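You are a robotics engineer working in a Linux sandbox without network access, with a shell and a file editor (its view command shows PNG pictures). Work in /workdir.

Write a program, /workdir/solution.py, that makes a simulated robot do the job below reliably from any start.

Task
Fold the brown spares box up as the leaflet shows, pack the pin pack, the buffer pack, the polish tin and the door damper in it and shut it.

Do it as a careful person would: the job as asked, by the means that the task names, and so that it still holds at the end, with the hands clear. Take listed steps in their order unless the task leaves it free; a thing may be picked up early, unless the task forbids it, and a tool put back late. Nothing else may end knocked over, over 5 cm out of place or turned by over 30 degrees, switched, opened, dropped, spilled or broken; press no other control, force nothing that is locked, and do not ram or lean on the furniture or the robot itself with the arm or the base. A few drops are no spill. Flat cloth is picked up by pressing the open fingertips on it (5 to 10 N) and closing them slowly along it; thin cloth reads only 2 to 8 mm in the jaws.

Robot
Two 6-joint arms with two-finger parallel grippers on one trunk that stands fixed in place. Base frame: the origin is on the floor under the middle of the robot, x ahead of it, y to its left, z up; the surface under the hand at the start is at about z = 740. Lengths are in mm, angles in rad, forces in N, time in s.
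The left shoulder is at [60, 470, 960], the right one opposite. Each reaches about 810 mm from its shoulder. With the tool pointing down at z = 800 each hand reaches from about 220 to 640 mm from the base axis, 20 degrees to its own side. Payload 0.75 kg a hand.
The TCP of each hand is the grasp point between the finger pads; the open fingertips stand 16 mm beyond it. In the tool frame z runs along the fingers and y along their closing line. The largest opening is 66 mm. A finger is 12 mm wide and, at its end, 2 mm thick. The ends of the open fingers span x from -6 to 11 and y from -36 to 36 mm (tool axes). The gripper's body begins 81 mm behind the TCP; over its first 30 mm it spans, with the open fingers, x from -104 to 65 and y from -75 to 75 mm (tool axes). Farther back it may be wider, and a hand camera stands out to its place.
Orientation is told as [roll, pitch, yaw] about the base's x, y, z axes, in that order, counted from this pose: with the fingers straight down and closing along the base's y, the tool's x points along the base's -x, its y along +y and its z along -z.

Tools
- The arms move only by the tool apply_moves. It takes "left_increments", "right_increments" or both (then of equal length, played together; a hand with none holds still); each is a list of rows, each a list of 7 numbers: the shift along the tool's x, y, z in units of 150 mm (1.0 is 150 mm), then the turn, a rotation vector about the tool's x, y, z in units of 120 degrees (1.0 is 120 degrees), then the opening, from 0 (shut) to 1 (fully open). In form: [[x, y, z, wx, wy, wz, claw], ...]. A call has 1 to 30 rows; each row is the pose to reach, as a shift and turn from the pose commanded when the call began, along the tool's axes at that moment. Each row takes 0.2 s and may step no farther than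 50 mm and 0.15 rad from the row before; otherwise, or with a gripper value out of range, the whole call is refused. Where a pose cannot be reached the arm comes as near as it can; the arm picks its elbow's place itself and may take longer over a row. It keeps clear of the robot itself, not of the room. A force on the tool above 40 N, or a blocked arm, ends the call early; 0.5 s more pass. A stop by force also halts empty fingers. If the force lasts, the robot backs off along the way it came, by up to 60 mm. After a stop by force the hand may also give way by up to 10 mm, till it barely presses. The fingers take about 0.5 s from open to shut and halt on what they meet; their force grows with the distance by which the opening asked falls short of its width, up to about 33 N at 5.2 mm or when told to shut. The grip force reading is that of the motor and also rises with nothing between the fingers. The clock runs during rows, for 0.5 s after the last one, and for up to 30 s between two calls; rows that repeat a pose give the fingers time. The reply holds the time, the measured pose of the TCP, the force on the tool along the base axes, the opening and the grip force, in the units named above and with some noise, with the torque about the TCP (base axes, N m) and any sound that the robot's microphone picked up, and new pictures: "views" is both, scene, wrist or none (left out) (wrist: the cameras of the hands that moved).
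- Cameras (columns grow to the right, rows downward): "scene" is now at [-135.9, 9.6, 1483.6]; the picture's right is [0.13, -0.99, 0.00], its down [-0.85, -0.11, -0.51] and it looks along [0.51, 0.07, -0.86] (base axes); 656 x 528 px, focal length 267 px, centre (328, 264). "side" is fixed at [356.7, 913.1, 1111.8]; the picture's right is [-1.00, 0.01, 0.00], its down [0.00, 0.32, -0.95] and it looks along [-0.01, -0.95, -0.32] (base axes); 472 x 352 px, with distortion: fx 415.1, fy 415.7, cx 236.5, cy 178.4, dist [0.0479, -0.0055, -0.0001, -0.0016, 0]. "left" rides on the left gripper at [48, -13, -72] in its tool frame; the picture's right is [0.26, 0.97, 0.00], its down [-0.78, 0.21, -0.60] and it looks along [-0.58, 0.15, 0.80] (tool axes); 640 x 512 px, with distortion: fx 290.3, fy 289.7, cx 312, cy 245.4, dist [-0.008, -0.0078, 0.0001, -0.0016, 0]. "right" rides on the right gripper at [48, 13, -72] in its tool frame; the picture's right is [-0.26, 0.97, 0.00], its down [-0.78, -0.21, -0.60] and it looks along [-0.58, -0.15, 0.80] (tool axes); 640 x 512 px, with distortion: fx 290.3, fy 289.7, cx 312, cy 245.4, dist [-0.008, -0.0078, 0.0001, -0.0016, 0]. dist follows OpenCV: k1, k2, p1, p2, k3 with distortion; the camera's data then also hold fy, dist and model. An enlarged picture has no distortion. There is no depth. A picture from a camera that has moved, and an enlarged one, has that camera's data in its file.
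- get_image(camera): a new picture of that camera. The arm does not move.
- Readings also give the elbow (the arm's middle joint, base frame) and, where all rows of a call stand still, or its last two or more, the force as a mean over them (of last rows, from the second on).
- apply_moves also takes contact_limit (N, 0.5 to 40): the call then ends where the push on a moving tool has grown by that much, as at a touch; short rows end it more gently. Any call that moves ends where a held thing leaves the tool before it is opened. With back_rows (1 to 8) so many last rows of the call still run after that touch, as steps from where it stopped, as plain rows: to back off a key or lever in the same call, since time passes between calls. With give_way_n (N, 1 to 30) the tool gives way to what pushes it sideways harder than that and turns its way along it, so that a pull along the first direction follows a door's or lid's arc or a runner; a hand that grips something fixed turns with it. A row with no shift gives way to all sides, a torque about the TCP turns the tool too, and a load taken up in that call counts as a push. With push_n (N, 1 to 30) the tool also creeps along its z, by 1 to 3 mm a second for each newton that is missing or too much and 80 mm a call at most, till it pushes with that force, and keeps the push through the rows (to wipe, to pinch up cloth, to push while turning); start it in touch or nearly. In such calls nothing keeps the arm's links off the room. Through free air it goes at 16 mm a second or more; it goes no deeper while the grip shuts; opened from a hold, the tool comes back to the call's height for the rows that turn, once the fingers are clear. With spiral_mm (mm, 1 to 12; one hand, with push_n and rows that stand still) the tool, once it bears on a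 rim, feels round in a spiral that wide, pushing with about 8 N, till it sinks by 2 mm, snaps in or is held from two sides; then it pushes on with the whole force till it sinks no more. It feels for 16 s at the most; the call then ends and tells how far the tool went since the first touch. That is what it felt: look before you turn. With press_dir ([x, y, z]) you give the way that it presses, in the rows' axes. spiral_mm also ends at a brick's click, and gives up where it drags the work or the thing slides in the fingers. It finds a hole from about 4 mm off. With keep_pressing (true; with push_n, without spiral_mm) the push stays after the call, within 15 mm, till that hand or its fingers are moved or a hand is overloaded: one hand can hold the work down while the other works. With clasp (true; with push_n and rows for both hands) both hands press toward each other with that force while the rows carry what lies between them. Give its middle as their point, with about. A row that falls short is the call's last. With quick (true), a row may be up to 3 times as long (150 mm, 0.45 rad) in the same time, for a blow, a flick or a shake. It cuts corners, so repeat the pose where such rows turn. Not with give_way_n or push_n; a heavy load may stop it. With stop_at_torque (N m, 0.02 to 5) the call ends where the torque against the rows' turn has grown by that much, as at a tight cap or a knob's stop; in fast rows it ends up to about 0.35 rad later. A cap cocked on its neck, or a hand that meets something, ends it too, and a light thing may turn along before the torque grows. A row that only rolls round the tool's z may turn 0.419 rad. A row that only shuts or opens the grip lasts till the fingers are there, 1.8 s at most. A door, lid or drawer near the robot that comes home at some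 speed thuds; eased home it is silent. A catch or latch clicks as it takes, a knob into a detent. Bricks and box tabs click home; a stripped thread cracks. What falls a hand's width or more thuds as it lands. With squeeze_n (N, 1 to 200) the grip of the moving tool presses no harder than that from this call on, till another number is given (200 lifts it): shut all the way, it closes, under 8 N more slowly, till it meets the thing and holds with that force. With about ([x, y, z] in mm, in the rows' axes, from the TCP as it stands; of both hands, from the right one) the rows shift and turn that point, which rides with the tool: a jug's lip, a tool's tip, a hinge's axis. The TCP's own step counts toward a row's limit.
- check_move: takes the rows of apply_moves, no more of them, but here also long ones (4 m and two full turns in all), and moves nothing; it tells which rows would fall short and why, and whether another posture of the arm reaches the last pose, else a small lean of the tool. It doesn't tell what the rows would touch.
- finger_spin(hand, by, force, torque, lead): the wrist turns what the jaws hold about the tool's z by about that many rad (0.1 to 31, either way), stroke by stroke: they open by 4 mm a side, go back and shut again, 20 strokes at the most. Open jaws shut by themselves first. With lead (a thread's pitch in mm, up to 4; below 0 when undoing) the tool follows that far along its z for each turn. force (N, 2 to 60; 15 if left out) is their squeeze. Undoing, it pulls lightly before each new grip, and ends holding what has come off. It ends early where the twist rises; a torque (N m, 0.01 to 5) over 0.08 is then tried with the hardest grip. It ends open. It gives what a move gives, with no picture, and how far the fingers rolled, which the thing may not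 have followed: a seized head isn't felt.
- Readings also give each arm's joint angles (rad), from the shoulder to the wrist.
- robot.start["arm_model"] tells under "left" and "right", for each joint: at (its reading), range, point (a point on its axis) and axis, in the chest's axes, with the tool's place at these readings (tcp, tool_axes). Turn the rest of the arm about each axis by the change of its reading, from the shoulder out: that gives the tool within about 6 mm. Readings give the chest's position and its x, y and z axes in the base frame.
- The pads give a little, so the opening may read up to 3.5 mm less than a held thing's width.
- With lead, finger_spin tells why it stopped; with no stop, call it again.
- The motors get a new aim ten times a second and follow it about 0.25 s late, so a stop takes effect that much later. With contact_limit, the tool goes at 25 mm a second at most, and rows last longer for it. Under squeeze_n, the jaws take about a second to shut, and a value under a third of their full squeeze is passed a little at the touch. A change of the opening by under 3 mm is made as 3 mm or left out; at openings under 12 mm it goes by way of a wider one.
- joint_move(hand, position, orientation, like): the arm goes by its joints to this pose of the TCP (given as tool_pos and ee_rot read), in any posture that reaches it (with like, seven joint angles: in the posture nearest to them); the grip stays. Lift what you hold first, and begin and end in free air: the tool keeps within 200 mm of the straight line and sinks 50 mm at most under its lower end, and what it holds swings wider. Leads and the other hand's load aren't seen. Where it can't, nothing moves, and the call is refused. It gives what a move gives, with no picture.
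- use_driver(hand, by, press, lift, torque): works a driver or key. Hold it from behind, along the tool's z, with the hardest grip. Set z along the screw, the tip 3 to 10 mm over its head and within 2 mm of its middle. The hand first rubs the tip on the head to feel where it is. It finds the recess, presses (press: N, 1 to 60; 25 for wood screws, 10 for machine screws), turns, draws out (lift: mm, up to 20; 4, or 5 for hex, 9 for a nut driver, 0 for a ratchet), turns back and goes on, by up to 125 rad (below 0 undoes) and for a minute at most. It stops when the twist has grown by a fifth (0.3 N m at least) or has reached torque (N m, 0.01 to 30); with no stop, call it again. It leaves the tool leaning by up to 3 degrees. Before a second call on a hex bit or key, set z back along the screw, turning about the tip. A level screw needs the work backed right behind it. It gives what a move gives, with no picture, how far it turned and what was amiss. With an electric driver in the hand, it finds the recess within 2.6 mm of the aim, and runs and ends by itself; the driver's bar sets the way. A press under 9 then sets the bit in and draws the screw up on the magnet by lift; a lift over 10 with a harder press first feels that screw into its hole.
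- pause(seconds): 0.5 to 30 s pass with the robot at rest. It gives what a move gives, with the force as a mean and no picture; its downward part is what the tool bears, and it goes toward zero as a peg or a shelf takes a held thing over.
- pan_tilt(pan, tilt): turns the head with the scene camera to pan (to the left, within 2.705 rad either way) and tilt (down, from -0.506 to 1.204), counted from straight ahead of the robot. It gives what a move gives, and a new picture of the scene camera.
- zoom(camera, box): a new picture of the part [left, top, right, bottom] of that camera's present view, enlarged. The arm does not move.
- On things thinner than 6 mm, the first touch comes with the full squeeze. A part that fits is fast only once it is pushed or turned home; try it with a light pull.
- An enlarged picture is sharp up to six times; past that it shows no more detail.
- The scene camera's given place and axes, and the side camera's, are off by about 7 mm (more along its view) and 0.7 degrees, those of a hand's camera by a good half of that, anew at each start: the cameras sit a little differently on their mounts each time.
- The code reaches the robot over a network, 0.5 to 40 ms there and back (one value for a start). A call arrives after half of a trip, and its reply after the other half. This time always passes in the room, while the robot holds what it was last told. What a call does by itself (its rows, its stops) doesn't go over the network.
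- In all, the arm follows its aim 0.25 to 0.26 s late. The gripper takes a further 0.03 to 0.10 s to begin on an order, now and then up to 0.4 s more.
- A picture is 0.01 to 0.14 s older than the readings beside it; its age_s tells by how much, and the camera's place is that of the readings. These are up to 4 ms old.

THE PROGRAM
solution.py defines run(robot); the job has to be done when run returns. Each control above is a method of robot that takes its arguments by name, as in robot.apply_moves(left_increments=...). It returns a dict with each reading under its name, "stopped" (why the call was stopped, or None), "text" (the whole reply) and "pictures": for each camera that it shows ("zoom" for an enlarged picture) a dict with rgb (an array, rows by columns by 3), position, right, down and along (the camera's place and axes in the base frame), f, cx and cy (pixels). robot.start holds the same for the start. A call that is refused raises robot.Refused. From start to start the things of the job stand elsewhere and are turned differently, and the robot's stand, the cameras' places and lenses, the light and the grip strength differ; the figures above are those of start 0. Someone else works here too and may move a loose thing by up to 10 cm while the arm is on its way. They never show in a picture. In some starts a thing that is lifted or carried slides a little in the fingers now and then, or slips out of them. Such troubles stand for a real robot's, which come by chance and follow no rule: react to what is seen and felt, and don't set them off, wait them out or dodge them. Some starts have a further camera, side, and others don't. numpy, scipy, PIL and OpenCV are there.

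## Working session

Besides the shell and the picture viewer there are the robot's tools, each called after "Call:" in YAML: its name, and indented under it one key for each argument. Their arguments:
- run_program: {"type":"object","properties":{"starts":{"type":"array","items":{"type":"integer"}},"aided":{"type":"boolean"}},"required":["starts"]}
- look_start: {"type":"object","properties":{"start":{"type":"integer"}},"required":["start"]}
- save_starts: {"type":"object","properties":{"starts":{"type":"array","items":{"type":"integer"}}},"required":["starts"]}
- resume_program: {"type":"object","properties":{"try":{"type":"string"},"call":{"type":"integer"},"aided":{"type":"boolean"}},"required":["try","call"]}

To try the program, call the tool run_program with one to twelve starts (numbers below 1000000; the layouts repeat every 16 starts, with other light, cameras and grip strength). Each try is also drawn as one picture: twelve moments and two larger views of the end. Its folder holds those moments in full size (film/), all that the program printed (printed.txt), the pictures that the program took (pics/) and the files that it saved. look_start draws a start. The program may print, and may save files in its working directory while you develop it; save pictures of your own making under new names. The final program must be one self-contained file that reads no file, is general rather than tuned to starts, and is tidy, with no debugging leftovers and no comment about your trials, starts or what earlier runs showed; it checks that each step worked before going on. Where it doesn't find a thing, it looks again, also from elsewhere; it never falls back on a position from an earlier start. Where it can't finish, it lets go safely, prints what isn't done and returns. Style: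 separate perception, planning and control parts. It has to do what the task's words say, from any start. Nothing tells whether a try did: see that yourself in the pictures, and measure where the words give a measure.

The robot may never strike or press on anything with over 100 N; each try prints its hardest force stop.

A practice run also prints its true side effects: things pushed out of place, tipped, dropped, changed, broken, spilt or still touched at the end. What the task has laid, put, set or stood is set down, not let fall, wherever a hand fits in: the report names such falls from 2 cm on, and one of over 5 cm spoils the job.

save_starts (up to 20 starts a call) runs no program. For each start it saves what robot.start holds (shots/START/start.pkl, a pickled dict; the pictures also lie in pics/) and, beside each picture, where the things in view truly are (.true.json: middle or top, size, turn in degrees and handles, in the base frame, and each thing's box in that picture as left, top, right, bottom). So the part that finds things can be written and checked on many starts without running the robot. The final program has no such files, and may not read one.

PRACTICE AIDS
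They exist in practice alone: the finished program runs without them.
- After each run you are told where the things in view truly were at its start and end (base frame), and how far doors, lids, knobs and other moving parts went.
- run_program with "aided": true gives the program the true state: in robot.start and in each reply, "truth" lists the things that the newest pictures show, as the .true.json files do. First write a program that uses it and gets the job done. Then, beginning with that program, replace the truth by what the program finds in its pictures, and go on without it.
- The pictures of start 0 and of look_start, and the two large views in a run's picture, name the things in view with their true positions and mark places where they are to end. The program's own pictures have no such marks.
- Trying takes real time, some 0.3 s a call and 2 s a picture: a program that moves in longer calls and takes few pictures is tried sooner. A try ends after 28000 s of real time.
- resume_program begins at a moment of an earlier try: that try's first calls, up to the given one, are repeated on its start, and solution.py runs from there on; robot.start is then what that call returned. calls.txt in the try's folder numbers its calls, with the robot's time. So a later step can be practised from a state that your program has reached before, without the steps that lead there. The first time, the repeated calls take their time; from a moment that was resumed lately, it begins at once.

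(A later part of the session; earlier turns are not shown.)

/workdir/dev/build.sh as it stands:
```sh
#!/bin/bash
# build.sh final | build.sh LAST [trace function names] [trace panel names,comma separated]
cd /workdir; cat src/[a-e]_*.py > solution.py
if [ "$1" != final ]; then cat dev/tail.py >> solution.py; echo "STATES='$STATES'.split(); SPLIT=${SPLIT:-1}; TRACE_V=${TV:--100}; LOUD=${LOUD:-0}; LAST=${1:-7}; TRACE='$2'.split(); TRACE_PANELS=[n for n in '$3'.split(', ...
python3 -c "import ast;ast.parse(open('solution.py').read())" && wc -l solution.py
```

Call:
resume_program:
  try: "081_start210"
  call: 331
  aided: true

```text
start 210: the program ran to its end; ended at 668 s after 75 calls; force stops 0; side effects: none; picture: runs/099_start210/film.png
truly, at the start (base frame, mm): brown spares box middle [350.0, -142.0, 741.0], turned 154.0 degrees; pin pack middle [330.0, 299.0, 750.0], turned -95.0 degrees; brown spares box inside top [349.0, -143.0, 743.0], turned 154.0 degrees; buffer pack middle [385.0, 211.0, 749.0], turned 172.0 degrees; polish tin middle [567.0, 201.0, 749.0], turned -142.0 degrees; door damper middle [501.0, 111.0, 748.0], turned -82.0 degrees; brown spares box right side middle [240.0, -88.0, 741.0], turned to 0.0 degrees (shut 90.0, open 0.0); brown spares box right front ear middle [288.0, 9.0, 741.0], turned to -0.0 degrees (shut 90.0, open 0.0); brown spares box front wall middle [397.0, -45.0, 741.0], turned to -0.0 degrees (shut 90.0, open 0.0); brown spares box wall top middle [410.0, -19.0, 741.0], turned to -0.0 degrees (shut 90.0, open 0.0); brown spares box inner wall middle [422.0, 6.0, 741.0], turned to -0.0 degrees (shut 90.0, open 0.0); brown spares box right back ear middle [193.0, -184.0, 741.0],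 turned to 0.0 degrees (shut 90.0, open 0.0); brown spares box back wall middle [302.0, -238.0, 741.0], turned to -0.0 degrees (shut 90.0, open 0.0); brown spares box left side middle [459.0, -196.0, 741.0], turned to 0.0 degrees (shut 90.0, open 0.0); brown spares box left front ear middle [507.0, -99.0, 741.0], turned to -0.0 degrees (shut 90.0, open 0.0); brown spares box right lid wing middle [155.0, -283.0, 741.0], turned to 0.0 degrees (shut 90.0, open 0.0)
truly, at the end (base frame, mm): brown spares box middle [412.0, -65.0, 742.0], turned 178.0 degrees; pin pack middle [330.0, 299.0, 750.0], turned -95.0 degrees; brown spares box inside top [412.0, -66.0, 743.0], turned 178.0 degrees; buffer pack middle [385.0, 211.0, 749.0], turned 172.0 degrees; polish tin middle [567.0, 201.0, 749.0], turned -142.0 degrees; door damper middle [489.0, 243.0, 748.0], turned -28.0 degrees; brown spares box lid flap middle [402.0, -371.0, 742.0], turned to 0.0 degrees (shut 90.0, open 0.0); brown spares box right lid wing middle [293.0, -273.0, 742.0], turned to 0.1 degrees (shut 90.0, open 0.0); brown spares box lid middle [405.0, -274.0, 741.0], turned to 0.0 degrees (shut 90.0, open 0.0); brown spares box left lid wing middle [516.0, -281.0, 742.0], turned to 0.1 degrees (shut 90.0, open 0.0); brown spares box back wall middle [408.0, -172.0, 741.0], turned to -0.0 degrees (shut 90.0, open 0.0); brown spares box right back ear middle [341.0, -139.0, 767.0], turned to 92.4 degrees (shut 90.0, open 0.0); brown spares box left back ear middle [478.0, -144.0, 767.0], turned to 91.4 degrees (shut 90.0, open 0.0)
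truly, parts that move: brown spares box right side turns from 90 (shut) to 0 (open) degrees: 0 at the start, 0 to 90 on the way, 90 at the end; brown spares box right front ear turns from 90 (shut) to 0 (open) degrees: -0 at the start, -0 to 90.1 on the way, 89.6 at the end; brown spares box front wall turns from 90 (shut) to 0 (open) degrees: -0 at the start, -0 to 90.5 on the way, 89.5 at the end; brown spares box wall top turns from 90 (shut) to 0 (open) degrees: -0 at the start, -0 to 97.9 on the way, 85 at the end; brown spares box inner wall turns from 90 (shut) to 0 (open) degrees: -0 at the start, -0 to 108.3 on the way, 94.2 at the end; brown spares box right back ear turns from 90 (shut) to 0 (open) degrees: 0 at the start, 0 to 92.4 on the way, 92.4 at the end; brown spares box back wall turns from 90 (shut) to 0 (open) degrees: -0 at the start, -0 to 1.7 on the way, -0 at the end; brown spares box left side turns from 90 (shut) to 0 (open) degrees: 0 at the start, 0 to 90 on the way, 89.4 at the end
STEP 3 roll the front wall in call 331 t 577
   mark 332
  #351 pinch_inn:6 FW 89 top 91 IW 70 | l(1 -74 9) F(-3 8 -5) w23 | 410 -64 179
  #353 pinch_inn:6 FW 89 top 76 IW 94 | l(1 -78 11) F(-6 10 -5) w17 | 410 -63 179 T2
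  #355 pinch_inn:10 FW 88 top 74 IW 82 | l(0 -78 13) F(-1 5 -1) w35 | 410 -64 179
  #357 pinch_inn:12 FW 88 top 77 IW 78 | l(1 -75 10) F(7 -6 2) w34 | 410 -64 179
  #359 pinch_inn:6 FW 89 top 82 IW 84 | l(0 -77 9) F(-2 3 0) w19 | 411 -64 178
  #361 pinch_inn:6 FW 89 top 78 IW 92 | l(0 -77 10) F(7 -9 7) w17 | 411 -64 178
  #363 pinch_inn:6 FW 89 top 76 IW 93 | l(0 -77 9) F(2 -3 17) w17 | 411 -64 178
  #365 pinch_inn:6 FW 89 top 76 IW 94 | l(-1 -77 10) F(6 -1 16) w16 | 411 -64 178
  #367 pinch_inn:6 FW 89 top 74 IW 97 | l(-1 -78 10) F(9 0 14) w16 | 411 -64 178
  #370 pinch_inn:10 FW 88 top 71 IW 83 | l(-1 -72 7) F(0 0 1) w34 | 411 -64 178
  #372 pinch_inn:12 FW 88 top 74 IW 82 | l(0 -75 0) F(6 -6 1) w34 | 411 -64 178
  #374 pinch_inn:6 FW 89 top 71 IW 102 | l(1 -78 1) F(0 0 0) w14 | 412 -64 178
  #376 pinch_inn:6 FW 90 top 72 IW 108 | l(0 -80 2) F(0 -2 7) w8 | 412 -65 178
  #378 ease_tabs:1862 FW 90 top 72 IW 108 | l(0 -80 2) F(-7 5 2) w9 | 412 -65 178
  #380 ease_tabs:1862 FW 90 top 73 IW 108 | l(1 -80 2) F(0 -2 0) w9 | 412 -65 178
  #382 ease_tabs:1862 FW 90 top 73 IW 107 | l(0 -80 2) F(-5 3 0) w9 | 412 -65 178
  #384 ease_tabs:1862 FW 90 top 74 IW 106 | l(0 -80 2) F(-2 0 0) w9 | 412 -65 178
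   #391 heard: click, click
   #397 see (411,-63,178) err(0,1,0) nbe 92 fbe 92
   truth nbe 92 fbe 91 | pol(-146,-269,9) pin(93,-359,9) buf(35,-273,8) doo(-67,-308,7)
END call 402 t 668 nbe 92 fbe 91 | pol(-146,-269,9) pin(93,-359,9) buf(35,-273,8) doo(-67,-308,7)
```

```bash
cd /workdir; grep -n "" runs/081_start210/calls.txt | sed -n 362,368p; LOUD=1 SPLIT=0 TV=-80 STATES="210_642.7" dev/build.sh 3 "straddle_front_wall roll_inner_wall pinch_inner_wall ease_tabs_in" "front wall,wall top,inner wall"
```

```text
362:362 628.1 s apply_moves
363:363 632.5 s apply_moves
364:364 632.5 s zoom
365:365 642.7 s pause
366:366 642.8 s zoom
367:367 647.8 s apply_moves
368:368 647.9 s zoom
2232 solution.py
```

Call:
resume_program:
  try: "081_start210"
  call: 365
  aided: true

```text
start 210: the program ran to its end; ended at 1248 s after 458 calls; force stops 0; side effects: none; picture: runs/100_start210/film.png
truly, at the start (base frame, mm): brown spares box middle [350.0, -142.0, 741.0], turned 154.0 degrees; pin pack middle [330.0, 299.0, 750.0], turned -95.0 degrees; brown spares box inside top [349.0, -143.0, 743.0], turned 154.0 degrees; buffer pack middle [385.0, 211.0, 749.0], turned 172.0 degrees; polish tin middle [567.0, 201.0, 749.0], turned -142.0 degrees; door damper middle [501.0, 111.0, 748.0], turned -82.0 degrees; brown spares box right side middle [240.0, -88.0, 741.0], turned to 0.0 degrees (shut 90.0, open 0.0); brown spares box right front ear middle [288.0, 9.0, 741.0], turned to -0.0 degrees (shut 90.0, open 0.0); brown spares box front wall middle [397.0, -45.0, 741.0], turned to -0.0 degrees (shut 90.0, open 0.0); brown spares box wall top middle [410.0, -19.0, 741.0], turned to -0.0 degrees (shut 90.0, open 0.0); brown spares box inner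 wall middle [422.0, 6.0, 741.0], turned to -0.0 degrees (shut 90.0, open 0.0); brown spares box right back ear middle [193.0, -184.0, 741.0], turned to 0.0 degrees (shut 90.0, open 0.0); brown spares box back wall middle [302.0, -238.0, 741.0], turned to -0.0 degrees (shut 90.0, open 0.0); brown spares box left side middle [459.0, -196.0, 741.0], turned to 0.0 degrees (shut 90.0, open 0.0); brown spares box left front ear middle [507.0, -99.0, 741.0], turned to -0.0 degrees (shut 90.0, open 0.0); brown spares box right lid wing middle [155.0, -283.0, 741.0], turned to 0.0 degrees (shut 90.0, open 0.0)
truly, at the end (base frame, mm): brown spares box middle [404.0, -67.0, 742.0], turned 175.0 degrees; pin pack middle [330.0, 299.0, 750.0], turned -95.0 degrees; brown spares box inside top [404.0, -69.0, 743.0], turned 175.0 degrees; buffer pack middle [385.0, 211.0, 749.0], turned 172.0 degrees; polish tin middle [567.0, 201.0, 749.0], turned -142.0 degrees; door damper middle [489.0, 243.0, 748.0], turned -28.0 degrees; brown spares box lid flap middle [380.0, -373.0, 742.0], turned to 0.0 degrees (shut 90.0, open 0.0); brown spares box lid middle [387.0, -276.0, 741.0], turned to 0.0 degrees (shut 90.0, open 0.0); brown spares box right lid wing middle [276.0, -270.0, 742.0], turned to 0.1 degrees (shut 90.0, open 0.0); brown spares box left lid wing middle [499.0, -288.0, 742.0], turned to 0.1 degrees (shut 90.0, open 0.0); brown spares box back wall middle [396.0, -174.0, 742.0], turned to -0.0 degrees (shut 90.0, open 0.0); brown spares box right back ear middle [330.0, -138.0, 767.0], turned to 92.3 degrees (shut 90.0, open 0.0); brown spares box left back ear middle [467.0, -150.0, 768.0], turned to 91.3 degrees (shut 90.0, open 0.0)
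truly, parts that move: brown spares box right side turns from 90 (shut) to 0 (open) degrees: 0 at the start, 0 to 90 on the way, 89.8 at the end; brown spares box right front ear turns from 90 (shut) to 0 (open) degrees: -0 at the start, -0 to 89.5 on the way, 87.3 at the end; brown spares box front wall turns from 90 (shut) to 0 (open) degrees: -0 at the start, -0 to 88.8 on the way, 50.4 at the end; brown spares box wall top turns from 90 (shut) to 0 (open) degrees: -0 at the start, -0 to 91.6 on the way, 45 at the end; brown spares box inner wall turns from 90 (shut) to 0 (open) degrees: -0 at the start, -0 to 80.4 on the way, 46.5 at the end; brown spares box right back ear turns from 90 (shut) to 0 (open) degrees: 0 at the start, 0 to 92.4 on the way, 92.3 at the end; brown spares box back wall turns from 90 (shut) to 0 (open) degrees: -0 at the start, -0 to 0.1 on the way, -0 at the end; brown spares box left side turns from 90 (shut) to 0 (open) degrees: 0 at the start, 0 to 90 on the way, 88.6 at the end
#522 pinch_inn:1849 FW 68 top 39 IW 73 | l(-1 -78 6) F(-6 7 -1) w43 | 420 -71 176
  #524 pinch_inn:1849 FW 68 top 39 IW 73 | l(-1 -78 5) F(4 -7 7) w43 | 420 -71 176
  #526 pinch_inn:1849 FW 68 top 36 IW 75 | l(0 -77 5) F(8 -12 6) w43 | 420 -71 176
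  #528 pinch_inn:1849 FW 64 top 38 IW 80 | l(-1 -81 3) F(1 3 11) w42 | 420 -71 176
  #530 pinch_inn:1849 FW 63 top 38 IW 80 | l(-1 -82 2) F(5 4 11) w42 | 420 -71 176
  #533 pinch_inn:1853 FW 63 top 38 IW 80 | l(-1 -81 3) F(8 -12 7) w42 | 420 -71 176
  #535 pinch_inn:1855 FW 68 top 34 IW 79 | l(-1 -78 5) F(11 -13 8) w42 | 420 -71 176
  #537 pinch_inn:1849 FW 66 top 40 IW 74 | l(-2 -79 4) F(-5 7 -2) w43 | 420 -71 176
  #539 pinch_inn:1849 FW 64 top 42 IW 76 | l(-1 -81 3) F(4 -9 5) w43 | 420 -71 176
  #541 pinch_inn:1849 FW 64 top 40 IW 78 | l(-1 -81 3) F(4 -9 6) w42 | 420 -71 176
  #543 pinch_inn:1849 FW 63 top 40 IW 79 | l(-1 -82 3) F(5 -2 8) w42 | 420 -71 176
  #545 pinch_inn:1849 FW 63 top 40 IW 80 | l(-2 -83 2) F(4 5 11) w42 | 420 -71 176
  #548 pinch_inn:1853 FW 63 top 39 IW 80 | l(-1 -82 2) F(7 -12 8) w42 | 420 -71 176
  #550 pinch_inn:1855 FW 69 top 34 IW 79 | l(-1 -77 4) F(10 -14 10) w42 | 420 -71 176
   #553 TROUBLE the inner wall does not close @ roll_front_wall:1806 pinch_inner_wall:1856
   #557 see (419,-72,176) err(0,1,0) FW 52 top 41 IW 50 ns 94 nbe 92 fs 89 ffe 96 fbe 92
   mark 558
   #559 drag (419,-72,176)->(390,-65)
   #573 drag (404,-62,176)->(390,-65)
   #585 drag (405,-64,176)->(390,-65)
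   #601 drag (405,-65,176)->(390,-65)
   #612 drag (403,-65,175)->(390,-65)
   #628 drag (406,-67,175)->(390,-65)
   #642 drag (404,-63,175)->(390,-65)
   #656 drag (404,-65,175)->(390,-65)
   #672 drag (404,-65,175)->(390,-65)
   #685 TROUBLE the box could not be brought within reach @ roll_front_wall:1798 hold_base:1786 bring:1510
   #687 see (405,-64,175) err(0,1,0) FW 50 top 48 IW 44 ns 94 nbe 92 fs 89 ffe 96 fbe 92
   mark 688
   #689 drag (405,-64,175)->(390,-65)
   #707 drag (404,-65,175)->(390,-65)
   #721 drag (404,-65,175)->(390,-65)
   #735 drag (404,-65,175)->(390,-65)
   #749 drag (404,-64,175)->(390,-65)
   #762 drag (404,-65,175)->(390,-65)
   #777 drag (405,-62,175)->(390,-65)
   #791 drag (404,-66,175)->(390,-65)
   #805 drag (404,-64,175)->(390,-65)
   #820 TROUBLE the box could not be brought within reach @ roll_front_wall:1798 hold_base:1786 bring:1510
   #822 see (403,-65,175) err(0,1,0) FW 50 top 46 IW 45 ns 94 nbe 92 fs 89 ffe 96 fbe 92
FAILED 3 the box could not be brought within reach
```

```bash
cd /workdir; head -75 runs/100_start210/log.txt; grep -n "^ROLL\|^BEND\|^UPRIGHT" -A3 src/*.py
```

```text
STEP 3 roll the front wall in call 365 t 643
   mark 366
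  #378 straddle_:1831 FW 51 top 56 IW 41 | l(1 -108 45) F(4 -2 0) w54 | 412 -68 178
  #381 straddle_:1833 FW 88 top 56 IW 41 | l(0 -69 61) F(4 -6 1) w52 | 412 -68 178
  #383 roll_inne:1840 FW 84 top 56 IW 41 | l(3 -67 50) F(4 -7 1) w55 | 412 -68 178
  #385 roll_inne:1840 FW 79 top 66 IW 45 | l(4 -66 36) F(3 -6 1) w55 | 412 -68 178
  #387 roll_inne:1840 FW 70 top 56 IW 41 | l(6 -70 22) F(5 -7 0) w52 | 412 -68 178
  #389 roll_inne:1840 FW 66 top 56 IW 41 | l(3 -75 13) F(5 -6 0) w48 | 412 -68 178
  #391 roll_inne:1840 FW 67 top 50 IW 53 | l(3 -78 10) F(8 -10 5) w45 | 412 -68 178
  #393 roll_inne:1840 FW 68 top 40 IW 64 | l(2 -79 10) F(12 -13 10) w43 | 412 -68 178
  #395 roll_inne:1840 FW 72 top 37 IW 64 | l(2 -77 10) F(14 -14 12) w43 | 413 -68 178
  #397 pinch_inn:1849 FW 74 top 39 IW 60 | l(1 -75 11) F(-2 6 0) w44 | 413 -68 178
  #399 pinch_inn:1849 FW 74 top 38 IW 60 | l(1 -74 10) F(12 -12 9) w44 | 413 -68 178
  #401 pinch_inn:1849 FW 74 top 36 IW 63 | l(1 -74 11) F(12 -10 9) w44 | 413 -68 178
  #403 pinch_inn:1849 FW 66 top 40 IW 70 | l(0 -81 6) F(13 -9 11) w43 | 414 -69 178
  #405 pinch_inn:1849 FW 58 top 46 IW 72 | l(-2 -88 1) F(10 -3 11) w42 | 416 -70 177
  #408 pinch_inn:1853 FW 65 top 40 IW 71 | l(-3 -82 5) F(7 -11 7) w42 | 416 -70 177
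  #410 pinch_inn:1855 FW 72 top 34 IW 69 | l(-3 -76 8) F(6 -11 7) w43 | 416 -70 177
  #412 pinch_inn:1849 FW 69 top 42 IW 64 | l(-3 -77 8) F(-7 5 -1) w44 | 416 -70 177
  #414 pinch_inn:1849 FW 64 top 46 IW 68 | l(-2 -81 2) F(3 -8 5) w43 | 416 -70 177
  #416 pinch_inn:1849 FW 65 top 43 IW 71 | l(-3 -81 3) F(5 -11 4) w42 | 416 -70 177
  #418 pinch_inn:1849 FW 61 top 43 IW 76 | l(-2 -85 0) F(6 -5 5) w42 | 416 -70 177
  #420 pinch_inn:1849 FW 61 top 43 IW 76 | l(-2 -85 0) F(1 6 10) w42 | 416 -70 177
  #423 pinch_inn:1853 FW 61 top 43 IW 76 | l(-2 -85 0) F(0 -5 9) w42 | 416 -70 177
  #425 pinch_inn:1855 FW 68 top 36 IW 75 | l(-2 -80 3) F(7 -12 5) w42 | 416 -70 177
  #427 pinch_inn:1849 FW 67 top 41 IW 70 | l(-3 -79 4) F(-6 4 -4) w43 | 416 -69 177
  #429 pinch_inn:1849 FW 65 top 41 IW 72 | l(-2 -81 3) F(4 -9 2) w42 | 416 -69 177
  #431 pinch_inn:1849 FW 65 top 40 IW 74 | l(-2 -81 2) F(4 -9 3) w42 | 415 -69 177
  #433 pinch_inn:1849 FW 61 top 40 IW 79 | l(-3 -85 1) F(7 -7 6) w42 | 415 -69 177
  #435 pinch_inn:1849 FW 61 top 40 IW 79 | l(-2 -85 0) F(5 2 8) w42 | 415 -69 177
  #438 pinch_inn:1853 FW 62 top 40 IW 79 | l(-3 -85 1) F(0 -5 10) w42 | 416 -69 177
  #440 pinch_inn:1855 FW 71 top 31 IW 77 | l(-3 -76 4) F(8 -13 8) w42 | 416 -69 177
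  #442 pinch_inn:1849 FW 68 top 38 IW 72 | l(-3 -78 5) F(-8 7 -3) w43 | 415 -69 177
  #444 pinch_inn:1849 FW 68 top 38 IW 72 | l(-3 -79 4) F(2 -7 3) w42 | 415 -69 177
  #446 pinch_inn:1849 FW 67 top 36 IW 75 | l(-3 -79 4) F(3 -7 4) w42 | 415 -69 177
  #448 pinch_inn:1849 FW 63 top 37 IW 79 | l(-2 -83 1) F(5 -5 7) w42 | 415 -69 177
  #450 pinch_inn:1849 FW 62 top 38 IW 80 | l(-2 -85 1) F(6 0 9) w42 | 415 -69 177
  #453 pinch_inn:1853 FW 62 top 38 IW 80 | l(-2 -85 0) F(2 -8 8) w42 | 416 -69 177
  #455 pinch_inn:1855 FW 70 top 32 IW 77 | l(-3 -78 4) F(7 -9 10) w42 | 416 -69 177
   #458 TROUBLE the inner wall does not close @ roll_front_wall:1806 pinch_inner_wall:1856
   #462 see (415,-70,177) err(0,0,0) FW 51 top 52 IW 37 ns 94 nbe 92 fs 89 ffe 96 fbe 92
   mark 463
  #474 straddle_:1831 FW 50 top 50 IW 46 | l(0 -106 46) F(2 -2 2) w54 | 417 -69 177
  #476 straddle_:1833 FW 86 top 54 IW 46 | l(1 -69 60) F(4 -6 0) w52 | 418 -69 177
  #478 roll_inne:1840 FW 84 top 54 IW 46 | l(2 -66 50) F(4 -7 1) w55 | 418 -69 177
  #480 roll_inne:1840 FW 72 top 61 IW 50 | l(4 -68 34) F(5 -7 0) w54 | 418 -69 177
  #482 roll_inne:1840 FW 67 top 56 IW 46 | l(5 -71 22) F(6 -8 0) w52 | 418 -69 177
  #484 roll_inne:1840 FW 64 top 56 IW 46 | l(3 -76 12) F(6 -7 1) w49 | 418 -69 177
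  #486 roll_inne:1840 FW 66 top 47 IW 60 | l(3 -78 10) F(10 -12 5) w45 | 418 -69 177
  #488 roll_inne:1840 FW 66 top 38 IW 72 | l(3 -80 10) F(12 -13 9) w43 | 418 -69 177
  #490 roll_inne:1840 FW 70 top 35 IW 72 | l(1 -76 10) F(14 -13 11) w43 | 418 -70 177
  #492 pinch_inn:1849 FW 72 top 36 IW 68 | l(0 -75 11) F(-3 6 0) w44 | 419 -70 177
  #494 pinch_inn:1849 FW 67 top 40 IW 72 | l(0 -79 7) F(3 -3 13) w44 | 419 -70 177
  #496 pinch_inn:1849 FW 67 top 37 IW 75 | l(0 -79 7) F(11 -12 5) w43 | 419 -70 177
  #498 pinch_inn:1849 FW 63 top 39 IW 78 | l(0 -82 5) F(3 2 14) w42 | 419 -70 176
  #500 pinch_inn:1849 FW 63 top 39 IW 78 | l(-1 -83 5) F(8 0 11) w42 | 419 -70 176
  #503 pinch_inn:1853 FW 67 top 35 IW 78 | l(-1 -79 6) F(0 -1 12) w42 | 420 -70 176
  #505 pinch_inn:1855 FW 69 top 34 IW 78 | l(0 -78 6) F(11 -13 7) w42 | 420 -70 176
  #507 pinch_inn:1849 FW 70 top 39 IW 71 | l(0 -76 7) F(-5 7 -2) w44 | 420 -70 176
  #509 pinch_inn:1849 FW 66 top 42 IW 73 | l(0 -80 4) F(2 -4 11) w43 | 420 -70 176
  #511 pinch_inn:1849 FW 67 top 38 IW 75 | l(-1 -78 5) F(7 -10 7) w43 | 420 -70 176
  #513 pinch_inn:1849 FW 64 top 38 IW 79 | l(-1 -81 4) F(11 -8 8) w42 | 420 -71 176
  #515 pinch_inn:1849 FW 64 top 38 IW 80 | l(-1 -82 4) F(6 3 12) w42 | 420 -71 176
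  #518 pinch_inn:1853 FW 67 top 35 IW 79 | l(0 -78 6) F(9 -12 7) w42 | 420 -71 176
  #520 pinch_inn:1855 FW 68 top 34 IW 79 | l(-1 -78 5) F(10 -12 8) w42 | 420 -71 176
  #522 pinch_inn:1849 FW 68 top 39 IW 73 | l(-1 -78 6) F(-6 7 -1) w43 | 420 -71 176
  #524 pinch_inn:1849 FW 68 top 39 IW 73 | l(-1 -78 5) F(4 -7 7) w43 | 420 -71 176
  #526 pinch_inn:1849 FW 68 top 36 IW 75 | l(0 -77 5) F(8 -12 6) w43 | 420 -71 176
  #528 pinch_inn:1849 FW 64 top 38 IW 80 | l(-1 -81 3) F(1 3 11) w42 | 420 -71 176
  #530 pinch_inn:1849 FW 63 top 38 IW 80 | l(-1 -82 2) F(5 4 11) w42 | 420 -71 176
  #533 pinch_inn:1853 FW 63 top 38 IW 80 | l(-1 -81 3) F(8 -12 7) w42 | 420 -71 176
  #535 pinch_inn:1855 FW 68 top 34 IW 79 | l(-1 -78 5) F(11 -13 8) w42 | 420 -71 176
  #537 pinch_inn:1849 FW 66 top 40 IW 74 | l(-2 -79 4) F(-5 7 -2) w43 | 420 -71 176
  #539 pinch_inn:1849 FW 64 top 42 IW 76 | l(-1 -81 3) F(4 -9 5) w43 | 420 -71 176
  #541 pinch_inn:1849 FW 64 top 40 IW 78 | l(-1 -81 3) F(4 -9 6) w42 | 420 -71 176
src/e_job.py:9:UPRIGHT = ((36, 80, 23, 50, (-3, 2)), (2, 94, 23, 60, (-4, 0)))
src/e_job.py:10:BEND = ((-16, 95, 23, 60, (-5, -2)), (-30, 87, 26, 58, (-4, -3)))
src/e_job.py:11:ROLL = ((-41, 73, 33, 54, (-2, -3)), (-45, 61, 22, 54, (-1, -6)), (-45, 50, 14, 52, (0, -8)),
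src/e_job.py-12-        (-41, 38, 9, 48, (2, -8)), (-35, 27, 5, 42, (4, -6)), (-28, 17, 2, 36, (4, -4)), (-24, 6, 0, 32, (4, 0)))
src/e_job.py-13-# The lid's angle, and v and z of the finger that keeps the flap in, while the flap passes the front wall.
src/e_job.py-14-TUCK = ((66, -63, 86), (70, -63, 77), (74, -63, 69), (78, -65, 62), (81, -69, 60))
```

```bash
cd /workdir && sed -n 1,290p src/e_job.py
```

```text
# ---------------------------------------------------------------- the job

# The outer finger's way while it drags a panel up by its edge: d and z in panel lengths, and the share of its push.
LIFT = ((1, 0, 1), (0.95, 0.25, 0.9), (0.83, 0.5, 0.8), (0.62, 0.68, 0.6), (0.35, 0.8, 0.45))
# The inner finger's way while it sets the front wall upright, bends its top over and rolls the inner wall in:
# d, z, the lean, the opening and the push.
UPRIGHT = ((36, 80, 23, 50, (-3, 2)), (2, 94, 23, 60, (-4, 0)))
BEND = ((-16, 95, 23, 60, (-5, -2)), (-30, 87, 26, 58, (-4, -3)))
ROLL = ((-41, 73, 33, 54, (-2, -3)), (-45, 61, 22, 54, (-1, -6)), (-45, 50, 14, 52, (0, -8)),
        (-41, 38, 9, 48, (2, -8)), (-35, 27, 5, 42, (4, -6)), (-28, 17, 2, 36, (4, -4)), (-24, 6, 0, 32, (4, 0)))
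# The lid's angle, and v and z of the finger that keeps the flap in, while the flap passes the front wall.
TUCK = ((66, -63, 86), (70, -63, 77), (74, -63, 69), (78, -65, 62), (81, -69, 60))
LID_HINGES = {"back wall": 92, "lid": 100}, {"flap": 100}
FULL_GRIP, LIGHT_GRIP = 200, 10


class Job:
    """The steps of the job, and what is known of the table."""

    def __init__(self, robot):
        self.robot = robot
        self.hands = Hands(robot)
        self.left, self.right = self.hands.both
        self.sight = Sight(self.hands)
        self.box = self.room = None
        self.things, self.fallen = {}, set()

    def steps(self):
        return [("find the blank and the things", self.survey),
                ("fold the sides up", self.fold_sides),
                ("fold the ears in", self.fold_ears),
                ("roll the front wall in", self.fold_front),
                ("fold the back wall up", self.fold_back),
                ("pack the things", self.pack),
                ("fold the flap and the wings in", self.fold_lid),
                ("shut the lid", self.shut)]

    def persist(self, done, action, *changed, tries=3):
        """Repeats an action until a new look shows that it has worked."""
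        reason = "it did not work"
        for _ in range(tries):
            if done():
                return
            try:
                action()
            except Trouble as trouble:
                reason = str(trouble)
            self.look(*changed)
        if not done():
            raise Trouble(reason)

    def angle(self, name):
        return self.box.angles[name]

    # Moving about

    def travel(self, aims):
        floor = headroom(self.box) if self.box else lambda p: 0
        self.hands.move({arm: arm.route(*aim[:3], floor) for arm, aim in aims.items()}, step=45, swing=0.14)

    def withdraw(self):
        """Takes both hands out of the camera's way; one after the other, if they hinder each other."""
        hands = self.hands
        for arms in (hands.both, [self.right], [self.left], hands.both, [self.left], [self.right], hands.both):
            try:
                self.park(arms)
            except Trouble:
                continue
            if len(arms) == 2:
                return hands.resync()
        raise Trouble("the hands cannot be taken clear")

    def park(self, arms):
        hands = self.hands
        hands.relax(*arms)
        holding = {arm: [Aim(w=min(OPEN, arm.width + 14))] for arm in arms if arm.claw < arm.width - 1.5}
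        if holding:
            hands.move(holding, rest=2)
        if len(arms) == 1:
            hands.move({arm: [Aim(arm.aim.p + vec(0, 15 * arm.side, 15))] for arm in arms})
        hands.rise(*arms)
        self.travel({arm: Aim(vec(330, 470 * arm.side, TABLE + 260), DOWN) for arm in arms})

    def look(self, *changed):
        """Withdraws the hands and finds the box again; what lies in it has moved along."""
        self.withdraw()
        before, box = self.box, self.sight.follow(self.box, *changed)
        self.things |= {name: thing._replace(p=box.at(*before.local(thing.p)), yaw=thing.yaw + box.yaw - before.yaw)
                        for name, thing in self.things.items() if within_walls(before, thing.p)}
        self.box = box

    def view_from(self, arm, p, R, w=OPEN):
        self.travel({arm: Aim(p, R, w)})
        self.hands.move({arm: [Aim()]}, rest=1)
        return self.sight.from_hand(arm)

    def press(self, arm, point, R, force):
        """Holds the card down with the shut fingertips."""
        self.travel({arm: Aim(point + Z * 70, R, 0)})
        self.sight.confirm(self.box)
        self.hands.move({arm: [Aim(point + Z * 12)]})
        self.touch_down({arm: point}, force)

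    def touch_down(self, points, force):
        self.hands.settle(*points, within=2)
        self.hands.move({arm: [Aim(p), Aim(F=-4 * Z)] for arm, p in points.items()}, step=4, rest=2)
        for arm in points:
            self.hands.bear(arm, force)

    # Looking round

    def survey(self):
        self.withdraw()
        for pan, tilt in ((0, 0.95), (0, 0.95), (0.25, 1.05), (-0.25, 1.05)):
            try:
                return self.take_bearings(pan, tilt)
            except Trouble as trouble:
                reason = str(trouble)
                self.withdraw()
        raise Trouble(reason)

    def take_bearings(self, pan, tilt):
        """Uses the flat blank as a target that ties both arms and all cameras together."""
        sight = self.sight
        sight.turn_head(pan, tilt)
        before = sight.search(FLAT.placed(400, -60, 180))
        sight.register(before, before)
        views = []
        for arm in self.hands.both:
            for p, R in viewpoints(arm, before.at(0, 60)):
                self.travel({arm: Aim(p, R, OPEN)})
                self.hands.move({arm: [Aim()]}, rest=1)
                reply = self.hands.take(self.robot.get_image(camera=arm.name))
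                views.append((arm, arm.q, Picture(reply["pictures"][arm.name])))
            self.withdraw()
        sight.confirm(before)
        errors, blank = calibrate(views, before)
        sight.register(blank, before)
        for arm in self.hands.both:
            arm.errors = errors[arm.name]
            arm.rebase()
        self.box, self.room = blank, Room(sight.table(), blank)
        self.find(KINDS)

    def find(self, wanted=()):
        """Brings the things' places up to date, and searches with the hands for a wanted one that is hidden."""
        seen = find_things(self.sight.table(), self.room)
        if any(name not in seen for name in wanted):
            seen |= find_things(self.sight.close_up(self.box, ["base"], 70), self.room)
        for arm in self.hands.both:
            if all(name in seen for name in wanted):
                break
            for p, R in lookouts(arm, self.room):
                seen = find_things(self.view_from(arm, p, R), self.room, least_white=1.2) | seen
                if all(name in seen for name in wanted):
                    break
            self.withdraw()
        self.things |= seen
        for name in wanted:
            if name not in self.things:
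                raise Trouble(f"the {name} is not to be seen")
            if name not in seen:
                self.recover(name, self.things[name].p)

    def others(self, name):
        return [thing for other, thing in self.things.items() if other != name]

    def obstacles(self, name):
        """The shapes of the other things and of the walls."""
        walls = ("near side", "far side", "front wall", "inner wall") if self.box.locked else ()
        return [other.footprint() for other in self.others(name)] + [self.box.corners(wall) for wall in walls]

    def hemmed_in(self, name):
        thing = self.things[name]
        turns = range(0, 180, 15) if thing.round else [thing.yaw]
        return min(crowding(thing._replace(yaw=yaw), self.obstacles(name)) for yaw in turns) > 12

    def packed(self, name):
        return self.box.locked and name not in self.fallen and lies_inside(self.box, self.things[name])

    def loose(self):
        """The things that are not in the box."""
        return {name: thing for name, thing in self.things.items() if not within_walls(self.box, thing.p)}

    # Moving the box and the things

    def bring(self, station):
        """Clears the way and brings the box to where the hands can do a step."""
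        for _ in range(9):
            goal = station_goal(self.box, self.room, STATIONS[station])
            needed = needed_area(self.box, goal or self.box)
            if self.loose():
                self.find()
            in_the_way = [name for name, thing in self.loose().items()
                          if (needed & PLAN.cover([thing.footprint()])).any()]
            if not goal and not in_the_way:
                return self.box
            with suppress(Trouble):
                if in_the_way:
                    self.set_aside(min(in_the_way, key=self.hemmed_in), needed)
                elif self.box.locked:
                    self.tow(goal)
                else:
                    self.drag(goal)
            self.look()
        raise Trouble("the box could not be brought within reach")

    def drag(self, goal):
        """Slides the blank under the fingertips of both hands."""
        box, force = self.box, 9
        stage, spots = plan_drag(self.hands.both, self.room, box, goal)
        starts = {arm: box.at(*spot, CARD / 2) for arm, (spot, _) in spots.items()}
        self.travel({arm: Aim(starts[arm] + Z * 70, R, 0) for arm, (_, R) in spots.items()})
        self.sight.confirm(box)
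        self.hands.move({arm: [Aim(p + Z * 12)] for arm, p in starts.items()})
        self.touch_down(starts, force)
        count = int(max(norm(stage.at(*spot) - box.at(*spot)) for spot, _ in spots.values()) / 8) + 2
        paths = {}
        for arm, (spot, _) in spots.items():
            way = [between(box, stage, share).at(*spot) - box.at(*spot) for share in np.linspace(0, 1, count)]
            paths[arm] = [Aim(arm.aim.p + shift, F=force * (0.55 * unit(step + 1e-6 * X) - Z))
                          for shift, step in zip(way, np.gradient(way, axis=0))]
        self.hands.move(paths, step=10, rest=2)

    def tow(self, goal):
        """Slides the box by its front wall."""
        hands, arm, box = self.hands, self.left, self.box

        def axes(end, tilt):
            return frame(-Z - end.U * tan(tilt), -end.V)

        tilt = max(least_tilt(arm, [end.at(0, -78.2, z) for z in (32, 90)], lambda tilt: axes(end, tilt))
                   for end in (box, goal))
        self.travel({arm: Aim(box.at(0, -78.2, 90), axes(box, tilt), 30)})
        self.sight.confirm(box)
        hands.settle(arm, within=2)
        hands.move({arm: [Aim(box.at(0, -78.2, 34))]})
        hands.settle(arm, within=2)
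        if not 4 < hands.grip(arm, FULL_GRIP) < 14:
            raise Trouble("the fingers missed the front wall")
        hands.move({arm: [Aim(goal.at(0, -78.2, 34), axes(goal, tilt))]}, step=14)
        hands.move({arm: [Aim(w=44)]}, rest=2)

    def set_aside(self, name, needed):
        thing, others = self.things[name], self.others(name)
        for arm in self.hands.both:
            plan = plan_carry(arm, self.room, thing, self.obstacles(name),
                              list(places_aside(arm, self.room, thing, others, needed)), 60)
            if plan:
                return self.carry(arm, name, *plan)
        raise Trouble(f"the {name} is out of reach")

    def carry(self, arm, name, take, lay, place):
        """Takes a thing that lies flat and sets it down at a place."""
        hands, thing, others = self.hands, self.things[name], self.others(name)
        opening = min(OPEN, thing.kind.width + 24)
        picture = self.view_from(arm, arm.within_reach(thing.p + Z * 80, take), take, opening)
        seen = (find_again(picture, self.room, thing, others)
                or find_again(self.sight.zoom([thing.p]), self.room, thing, others))
        if not seen:
            self.withdraw()
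            self.find([name])
            if norm(self.things[name].p - thing.p) < 10:
                self.recover(name, thing.p)
            raise Trouble(f"the {name} has moved")
        take = turn(Z, seen.yaw - thing.yaw) @ take
        depth = Z * (GRIP_HEIGHT + max(0, abs(take[2, 1]) * opening / 2 - 4))
        try:
            self.take_hold(arm, name, seen.p + depth + Z * CARD * within_walls(self.box, seen.p), take)
            self.convey(arm, thing.kind, place.p + depth, lay, depth[2])
        except Trouble:
            self.fallen.add(name)
            self.recover(name, arm.pose()[0])
            raise
        hands.move({arm: [Aim(w=min(OPEN, arm.width + 10))]}, rest=3)
        self.things[name] = place
        self.fallen.discard(name)
        hands.rise(arm, height=TABLE + 85)

    def take_hold(self, arm, name, point, R):
        hands = self.hands
        hands.move({arm: [Aim(point + Z * 25, R)]})
        self.arrive(arm)
        hands.move({arm: [Aim(point)]}, step=10)
        self.arrive(arm)
        if abs(hands.grip(arm, LIGHT_GRIP) - KINDS[name].width) > 9:
            raise Trouble(f"the fingers missed the {name}")
```

```bash
cd /workdir && cat src/d_plan.py; ls runs/100_start210/pics | head -30
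```

```text
# ---------------------------------------------------------------- planning

# How far above a thing's underside the fingertips take it.
GRIP_HEIGHT = 7.5
# The robot's own plate, and the outermost points of a hand in its axes, counted from the fingertips.
PLATE_EDGE, PLATE_TOP = 178, 845
HAND = np.array([(x, y * s, z - back) for s in (1, -1) for back in (0, 45) for x, y, z in
                 ((-106, 30, -112), (63, 25, -97), (25, 75, -97), (-25, 75, -97))], float)

# Where the base is to lie for a step: its y, its best, least and greatest x, how far the table must reach in
# towards the robot from its middle, and how far out a hand needs room beside which v.
Station = namedtuple("Station", "y best least most support room v")
STATIONS = {"far side": Station(-65, 350, 320, 378, 58, 187, 0),
            "near side": Station(-65, 402, 393, 470, 162, 0, 0),
            "near ears": Station(-65, 398, 385, 470, 58, 0, 0),
            "far ears": Station(-65, 388, 330, 412, 58, 190, 0),
            "walls": Station(-65, 390, 330, 425, 58, 0, 0),
            "left packs": Station(40, 365, 335, 385, 58, 0, 0),
            "right packs": Station(-65, 390, 335, 430, 58, 0, 0),
            "flap": Station(125, 385, 368, 400, 58, 0, 0),
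            "far wing": Station(125, 385, 335, 400, 58, 174, 225),
            "near wing": Station(125, 385, 368, 460, 150, 0, 0),
            "lid": Station(45, 385, 340, 400, 58, 0, 0)}


def workable(arm, room, p, R, reach=REACH):
    """Whether the arm reaches a pose, with its hand clear of the robot's plate and of what stands on the table."""
    hull = p + HAND @ R.T
    if not arm.reaches(p, R, reach) or np.any((hull[:, 0] < PLATE_EDGE) & (hull[:, 2] < PLATE_TOP)):
        return False
    if room and room.to_standing[PLAN.index(hull - np.outer(hull[:, 2] - TABLE, X / 4))].min() < 6:
        return False
    q = arm.posture(p, R)
    return bool(np.all((q > arm.chain.limits[0] + 0.15) & (q < arm.chain.limits[1] - 0.06)))


def least_tilt(arm, points, axes, least=0):
    """The least tilt at which the tool, turned as axes(tilt) tells, reaches all the points."""
    for tilt in range(least, 50):
        if all(arm.reaches(p, axes(tilt)) for p in points):
            return tilt
    raise Trouble(f"the {arm.name} hand does not reach the card")


def stance(arm, points, toward, least, across=None):
    """Axes for pressing on the points with fingers that point down and, as far as need be, in a direction."""
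    outward = max((p - arm.shoulder for p in points), key=norm)
    for share, tilt in product((0, 0.2, 0.4, 0.7, 1), range(least, 46)):
        heading = level(toward * (1 - share) + level(outward) * share)
        R = frame(heading * tan(tilt) - Z, cross(Z, heading) if across is None else across)
        if all(arm.reaches(p, R) for p in points):
            return R
    raise Trouble(f"the {arm.name} hand does not reach the card")


def headroom(box):
    """For each place of the fingertips, the height at which the hand clears the box."""
    points = box.edges()[0]

    def floor(p):
        apart = np.linalg.norm(points[:, :2] - p[:2], axis=1)
        return np.max(points[:, 2] + np.interp(apart, (55, 130, 180), (22, -60, -300)))

    return floor


def viewpoints(arm, target):
    """Poses from which a hand's camera sees the target at many turns and tilts of the wrist."""
    ahead = level(target - arm.shoulder)
    sight, camera = unit(vec(-0.5, 0.15 * arm.side, 0.85)), vec(48, -13 * arm.side, -72) - TIP
    for roll, tilt, lean, distance in ((-130, 35, 0, 240), (-90, 10, -15, 240), (-60, 30, 25, 300),
                                       (-20, -10, -20, 230), (20, -10, 20, 330), (60, 30, -25, 300),
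                                       (90, 10, 15, 240), (130, 35, 0, 240)):
        R = turn(cross(ahead, Z), tilt) @ turn(ahead, lean) @ turn(Z, roll) @ frame(-Z, cross(Z, ahead))
        p = np.clip(target - R @ (sight * distance + camera), (270, -900, TABLE + 110), (430, 900, 1200))
        inward = level(vec(330, 235 * arm.side, 0) - p)
        for shift in range(0, 400, 10):
            if workable(arm, None, p + inward * shift, R, 575):
                yield p + inward * shift, R
                break


def lookouts(arm, room):
    """Poses from which a hand's camera searches its half of the table."""
    for y, roll in product((330, 130), (60, 150, -120)):
        p, R = vec(345, y * arm.side, TABLE + 200), turn(Z, roll * -arm.side) @ DOWN
        if workable(arm, room, p, R):
            yield p, R


def station_goal(box, room, station):
    """Where to bring the box for a step, or None if it lies well."""
    model = box.placed(0, station.y, 180)
    points = [*model.edges()[0][::3], *(model.at(-station.room, station.v + v) for v in range(-100, 101, 20))]
    most = min(station.most, *(room.depth(y) - x - 6 for x, y, _ in points))
    least = min(most - 6, max(station.least, room.edge + station.support))
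    if least - 4 < box.p[0] < most + 4 and abs(box.p[1] - station.y) < 16 and abs(wrap(box.yaw - 180)) < 3.5:
        return None
    return box.placed(min(max(station.best, least + 4), most - 3), station.y, 180)


def between(box, goal, share):
    return box.placed(*(box.p + (goal.p - box.p) * share)[:2], box.yaw + wrap(goal.yaw - box.yaw) * share)


def footprint(*boxes):
    return PLAN.cover([box.corners(name) for box in boxes for name in PANELS])


def needed_area(box, goal):
    """The cells that the box sweeps on its way to the goal, and those that the fingers need round it there."""
    swept = footprint(*[between(box, goal, share) for share in np.linspace(0, 1, 12)])
    return (PLAN.distance(swept & ~footprint(box)) < 12) | (PLAN.distance(footprint(goal)) < 28)


def drag_spots(arm, room, box, goal):
    """Where this hand can press on the flat parts of the blank to drag it, the best first."""
    for v, u in sorted(product((-155, -110, -30) if arm.side > 0 else (175, 250, 107), (0, -65, 65)),
                       key=lambda spot: abs(spot[1])):
        points = [end.at(u, v, CARD / 2) for end in (box, goal)]
        farthest = max(points, key=lambda p: norm(p - arm.shoulder))
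        for toward in (level(farthest - arm.shoulder), -Y * arm.side):
            try:
                R = stance(arm, [*points, *(p + 60 * Z for p in points)], toward, 5)
            except Trouble:
                continue
            if all(p[0] > room.edge + 12 and workable(arm, room, p, R) and arm.posture(p, R)[4] > 0.25 for p in points):
                yield (u, v), R


def plan_drag(arms, room, box, goal):
    """As much of the way as can be done in one go, with each hand's spot and axes."""
    most = min(1, 25 / max(abs(wrap(goal.yaw - box.yaw)), 1))
    for needed, share in product((2, 1), (most, most / 2, most / 4)):
        stage = between(box, goal, share)
        spots = {arm: spot for arm in arms if (spot := next(drag_spots(arm, room, box, stage), None))}
        if len(spots) >= needed:
            return stage, spots
    raise Trouble("the blank is out of reach")


def gap(one, other):
    """The distance between two convex shapes on the table, below 0 where they overlap."""
    directions = np.array([polar(1, angle) for angle in range(0, 360, 5)]).T
    return np.max((one[:, :2] @ directions).min(0) - (other[:, :2] @ directions).max(0))


def tool_for(thing, pitch, roll=0):
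    """Axes for holding a thing across its width."""
    return turn(Z, thing.yaw) @ turn(Y, pitch) @ turn(X, roll) @ DOWN


def grip_point(thing):
    return thing.p + Z * GRIP_HEIGHT


def askew(thing, other):
    return 0 if thing.round else abs(wrap(2 * (other.yaw - thing.yaw))) / 2


def crowding(thing, obstacles):
    """By how much these shapes are in the way of the open fingers that take a thing across its width."""
    fingers = thing._replace(kind=thing.kind._replace(length=0)).shape(22, thing.kind.width + 46)
    return sum(max(0, 4 - gap(fingers, shape)) for shape in obstacles)


def grasps(arm, room, thing, obstacles):
    """The ways to take a thing, the best first: its heading in the hand, the pitch and the roll."""
    def cost(option):
        held, pitch, roll = option
        awkward = abs(wrap(held.yaw - np.degrees(np.arctan2(*(thing.p - arm.shoulder)[1::-1]))))
        return abs(pitch) + 2.5 * abs(roll) + 2 * askew(thing, held) + 3 * crowding(held, obstacles) + awkward / 60

    turned = [held for by in range(0, 360, 15) if askew(thing, held := thing._replace(yaw=thing.yaw + by)) < 31]
    for held, pitch, roll in sorted(product(turned, range(-36, 37, 6), [0] if thing.round else range(-30, 31, 6)),
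                                    key=cost):
        if workable(arm, room, grip_point(thing), tool_for(held, pitch, roll), 592):
            yield held, pitch, roll


def plan_carry(arm, room, thing, obstacles, places, steepest):
    """The tool's axes for taking a thing and for setting it at one of the places, and that place; or None."""
    for held, pitch, roll in grasps(arm, room, thing, obstacles):
        if max(abs(pitch), 2 * abs(roll), 2 * askew(thing, held)) > steepest + 1:
            continue
        take = tool_for(held, pitch, roll)
        for place in places:
            turns = [place._replace(yaw=place.yaw + by) for by in (0, 180)]
            for laid in sorted(turns, key=lambda option: abs(wrap(option.yaw - held.yaw))):
                if all(workable(arm, room, grip_point(laid) + Z * up, tool_for(laid, pitch), 592) for up in (0, 75)):
                    return take, tool_for(laid, pitch), laid
    return None


def places_aside(arm, room, thing, others, needed):
    """Free places on the table, away from the work, where this hand easily takes the thing again."""
    apart = np.hypot(PLAN.x - arm.shoulder[0], PLAN.y - arm.shoulder[1])
    crowd = np.minimum(PLAN.distance(PLAN.cover([other.footprint() for other in others])), 70)
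    good = ((room.to_rim > 45) & (room.to_standing > 90) & (PLAN.distance(needed) > 45) & (crowd > 48)
            & (PLAN.x > 295) & (apart < 560) & ((PLAN.y > 215) if arm.side > 0 else (PLAN.y < -500)))
    cost = np.linalg.norm(PLAN.points - thing.p, axis=2) - 6 * crowd
    for p in PLAN.points[good][np.argsort(cost[good])][:200:40]:
        yield Thing(thing.kind, p, np.degrees(np.arctan2(*(p - arm.shoulder)[1::-1])))


def carry_way(arm, box, kind, goal, R, depth):
    """Aims that take what reaches so deep below the fingertips to above the goal, no higher than need be."""
    over_box, low = headroom(box), 34 + depth

    def floor(p):
        return max(over_box(p) - GRIP_HEIGHT + depth, TABLE + low)

    def raised(p):
        return vec(*p[:2], floor(p))

    lifted = copy(arm)
    lifted.aim = arm.aim._replace(p=arm.within_reach(raised(arm.aim.p), arm.aim.R))
    lift = [Aim(p) for p in np.linspace(arm.aim.p, lifted.aim.p, 4)[1:]]
    u, v, _ = box.local(goal)
    if not (within_walls(box, goal) and box.local(arm.aim.p)[1] < -110):
        return lift + lifted.route(raised(goal), R, floor=floor)
    # Straight over the front wall and down behind it, so that it passes over nothing that is packed.
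    behind = min(v, kind.length / 2 - 60)
    return [*lift, *lifted.route(raised(box.at(u, -135)), R, floor=floor), Aim(raised(box.at(u, behind))),
            Aim(box.at(u, min(v, behind + 15), low)), Aim(box.at(u, v, low))]


def closer_views(arm, room, near):
    """Poses from which a hand's camera sees what lies near a point from several sides."""
    for shift in (-70, 0, 70):
        point = near + Z * 100 + cross(Z, level(near - arm.shoulder)) * shift
        R = stance(arm, [point], level(near - arm.shoulder), 0)
        if workable(arm, room, point, R, 592):
            yield point, R


def plan_nudge(room, box, tumbled, obstacles):
    """A fingertip's way to free room and its push: from behind a thing that leans, else on its top."""
    kind, p, R = tumbled
    to_card = PLAN.distance(PLAN.cover([box.corners(name) for name in PANELS if name != "base"]))
    free = np.minimum.reduce([room.to_rim, to_card, PLAN.distance(PLAN.cover(obstacles))]).clip(0, 40)
    leans = 0.3 < abs(R[2, 2]) < 0.88

    def behind(way):
        return p - way * (np.max((p - tumbled.body()) @ way) + 7)

    def merit(way):
        ahead = np.mean([free[PLAN.index(p + way * d)] for d in (15, 30, 45, 60)])
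        if leans:
            return ahead + 4 * min(10, *to_card[PLAN.index(np.linspace(behind(way), p + way * 25, 9))])
        return ahead + 12 * abs(way @ R[:, 2])

    way = max((turn(Z, angle) @ X for angle in range(0, 360, 15)), key=merit)
    if leans:
        return behind(way), p + way * 25, 0
    height = np.min(vec(kind.length, kind.width, kind.height) / 2 / np.maximum(np.abs(R[2]), 0.01))
    top = p + Z * height + way * max(0, 9 - to_card[PLAN.index(p)])
    return top, top + way * 40, 7


def within_walls(box, p):
    u, v, _ = box.local(p)
    return box.locked and abs(u) < 96 and abs(v) < 78


def lies_inside(box, thing):
    """Whether a thing lies in the box, clear of where the wings and the flap come down."""
    u, v, _ = np.array([box.local(p) for p in thing.shape(thing.kind.length, thing.kind.width)]).T
    return np.abs(u).max() < 84 and v.min() > -67 and v.max() < 78


def places_inside(box, thing, others):
    """The thing's own place in the box or, if another thing is in the way, the nearest free ones."""
    u0, v0, heading = thing.kind.place
    options = [(u0, v0, heading), *product(range(-42, 43, 14), range(-34, 43, 15), (0, 90))]
    places = [Thing(thing.kind, box.at(u, v, CARD), box.yaw + 90 + by)
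              for u, v, by in sorted(options, key=lambda option: np.hypot(option[0] - u0, option[1] - v0))]
    return [place for place in places if lies_inside(box, place)
            and all(gap(place.footprint(), other.footprint()) > 2 for other in others)][:1]


class Section:
    """The upright plane across a hinge, in which d runs outward from the hinge and z up from the table."""

    def __init__(self, origin, outward, closing):
        self.origin, self.n = origin, outward
        self.outer = np.sign(outward @ closing)
        self.slant = ZERO

    def axes(self, lean):
        return frame(self.slant - Z - self.n * tan(lean), self.n * self.outer)

    def slanted(self, arm, d, lean):
        """Slants the tool along the hinge: a little to leave the other hand room, and as far as it takes to reach d."""
        along = cross(Z, self.n)
        along *= np.sign(along @ (self.origin - arm.shoulder))
        self.slant = along * tan(least_tilt(arm, [self.origin + self.n * d],
                                            lambda tilt: frame(along * tan(tilt) - Z - self.n * tan(lean),
                                                               self.n * self.outer), 8))
        return self

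    def aim(self, d, z, lean, w=OPEN, push=(0, 0), finger=1):
        """Puts the outer finger (1), the inner one (-1) or the point between them (0) at d and z."""
        R = self.axes(lean)
        p = self.origin + self.n * d + Z * z - R[:, 1] * self.outer * finger * w / 2
        return Aim(p, R, w, self.n * push[0] + Z * push[1])

    def place(self, p):
        return vec((p - self.origin) @ self.n, p[2] - self.origin[2])

    def outer_finger(self, arm):
        p, R = arm.pose()
        return self.place(p + R[:, 1] * self.outer * arm.width / 2)
419_zoom.json
419_zoom.png
422_zoom.json
422_zoom.png
431_zoom.json
431_zoom.png
434_zoom.json
434_zoom.png
436_zoom.json
436_zoom.png
438_zoom.json
438_zoom.png
440_zoom.json
440_zoom.png
442_zoom.json
442_zoom.png
444_zoom.json
444_zoom.png
446_zoom.json
446_zoom.png
448_zoom.json
448_zoom.png
450_zoom.json
450_zoom.png
452_zoom.json
452_zoom.png
454_zoom.json
454_zoom.png
457_zoom.json
457_zoom.png
```

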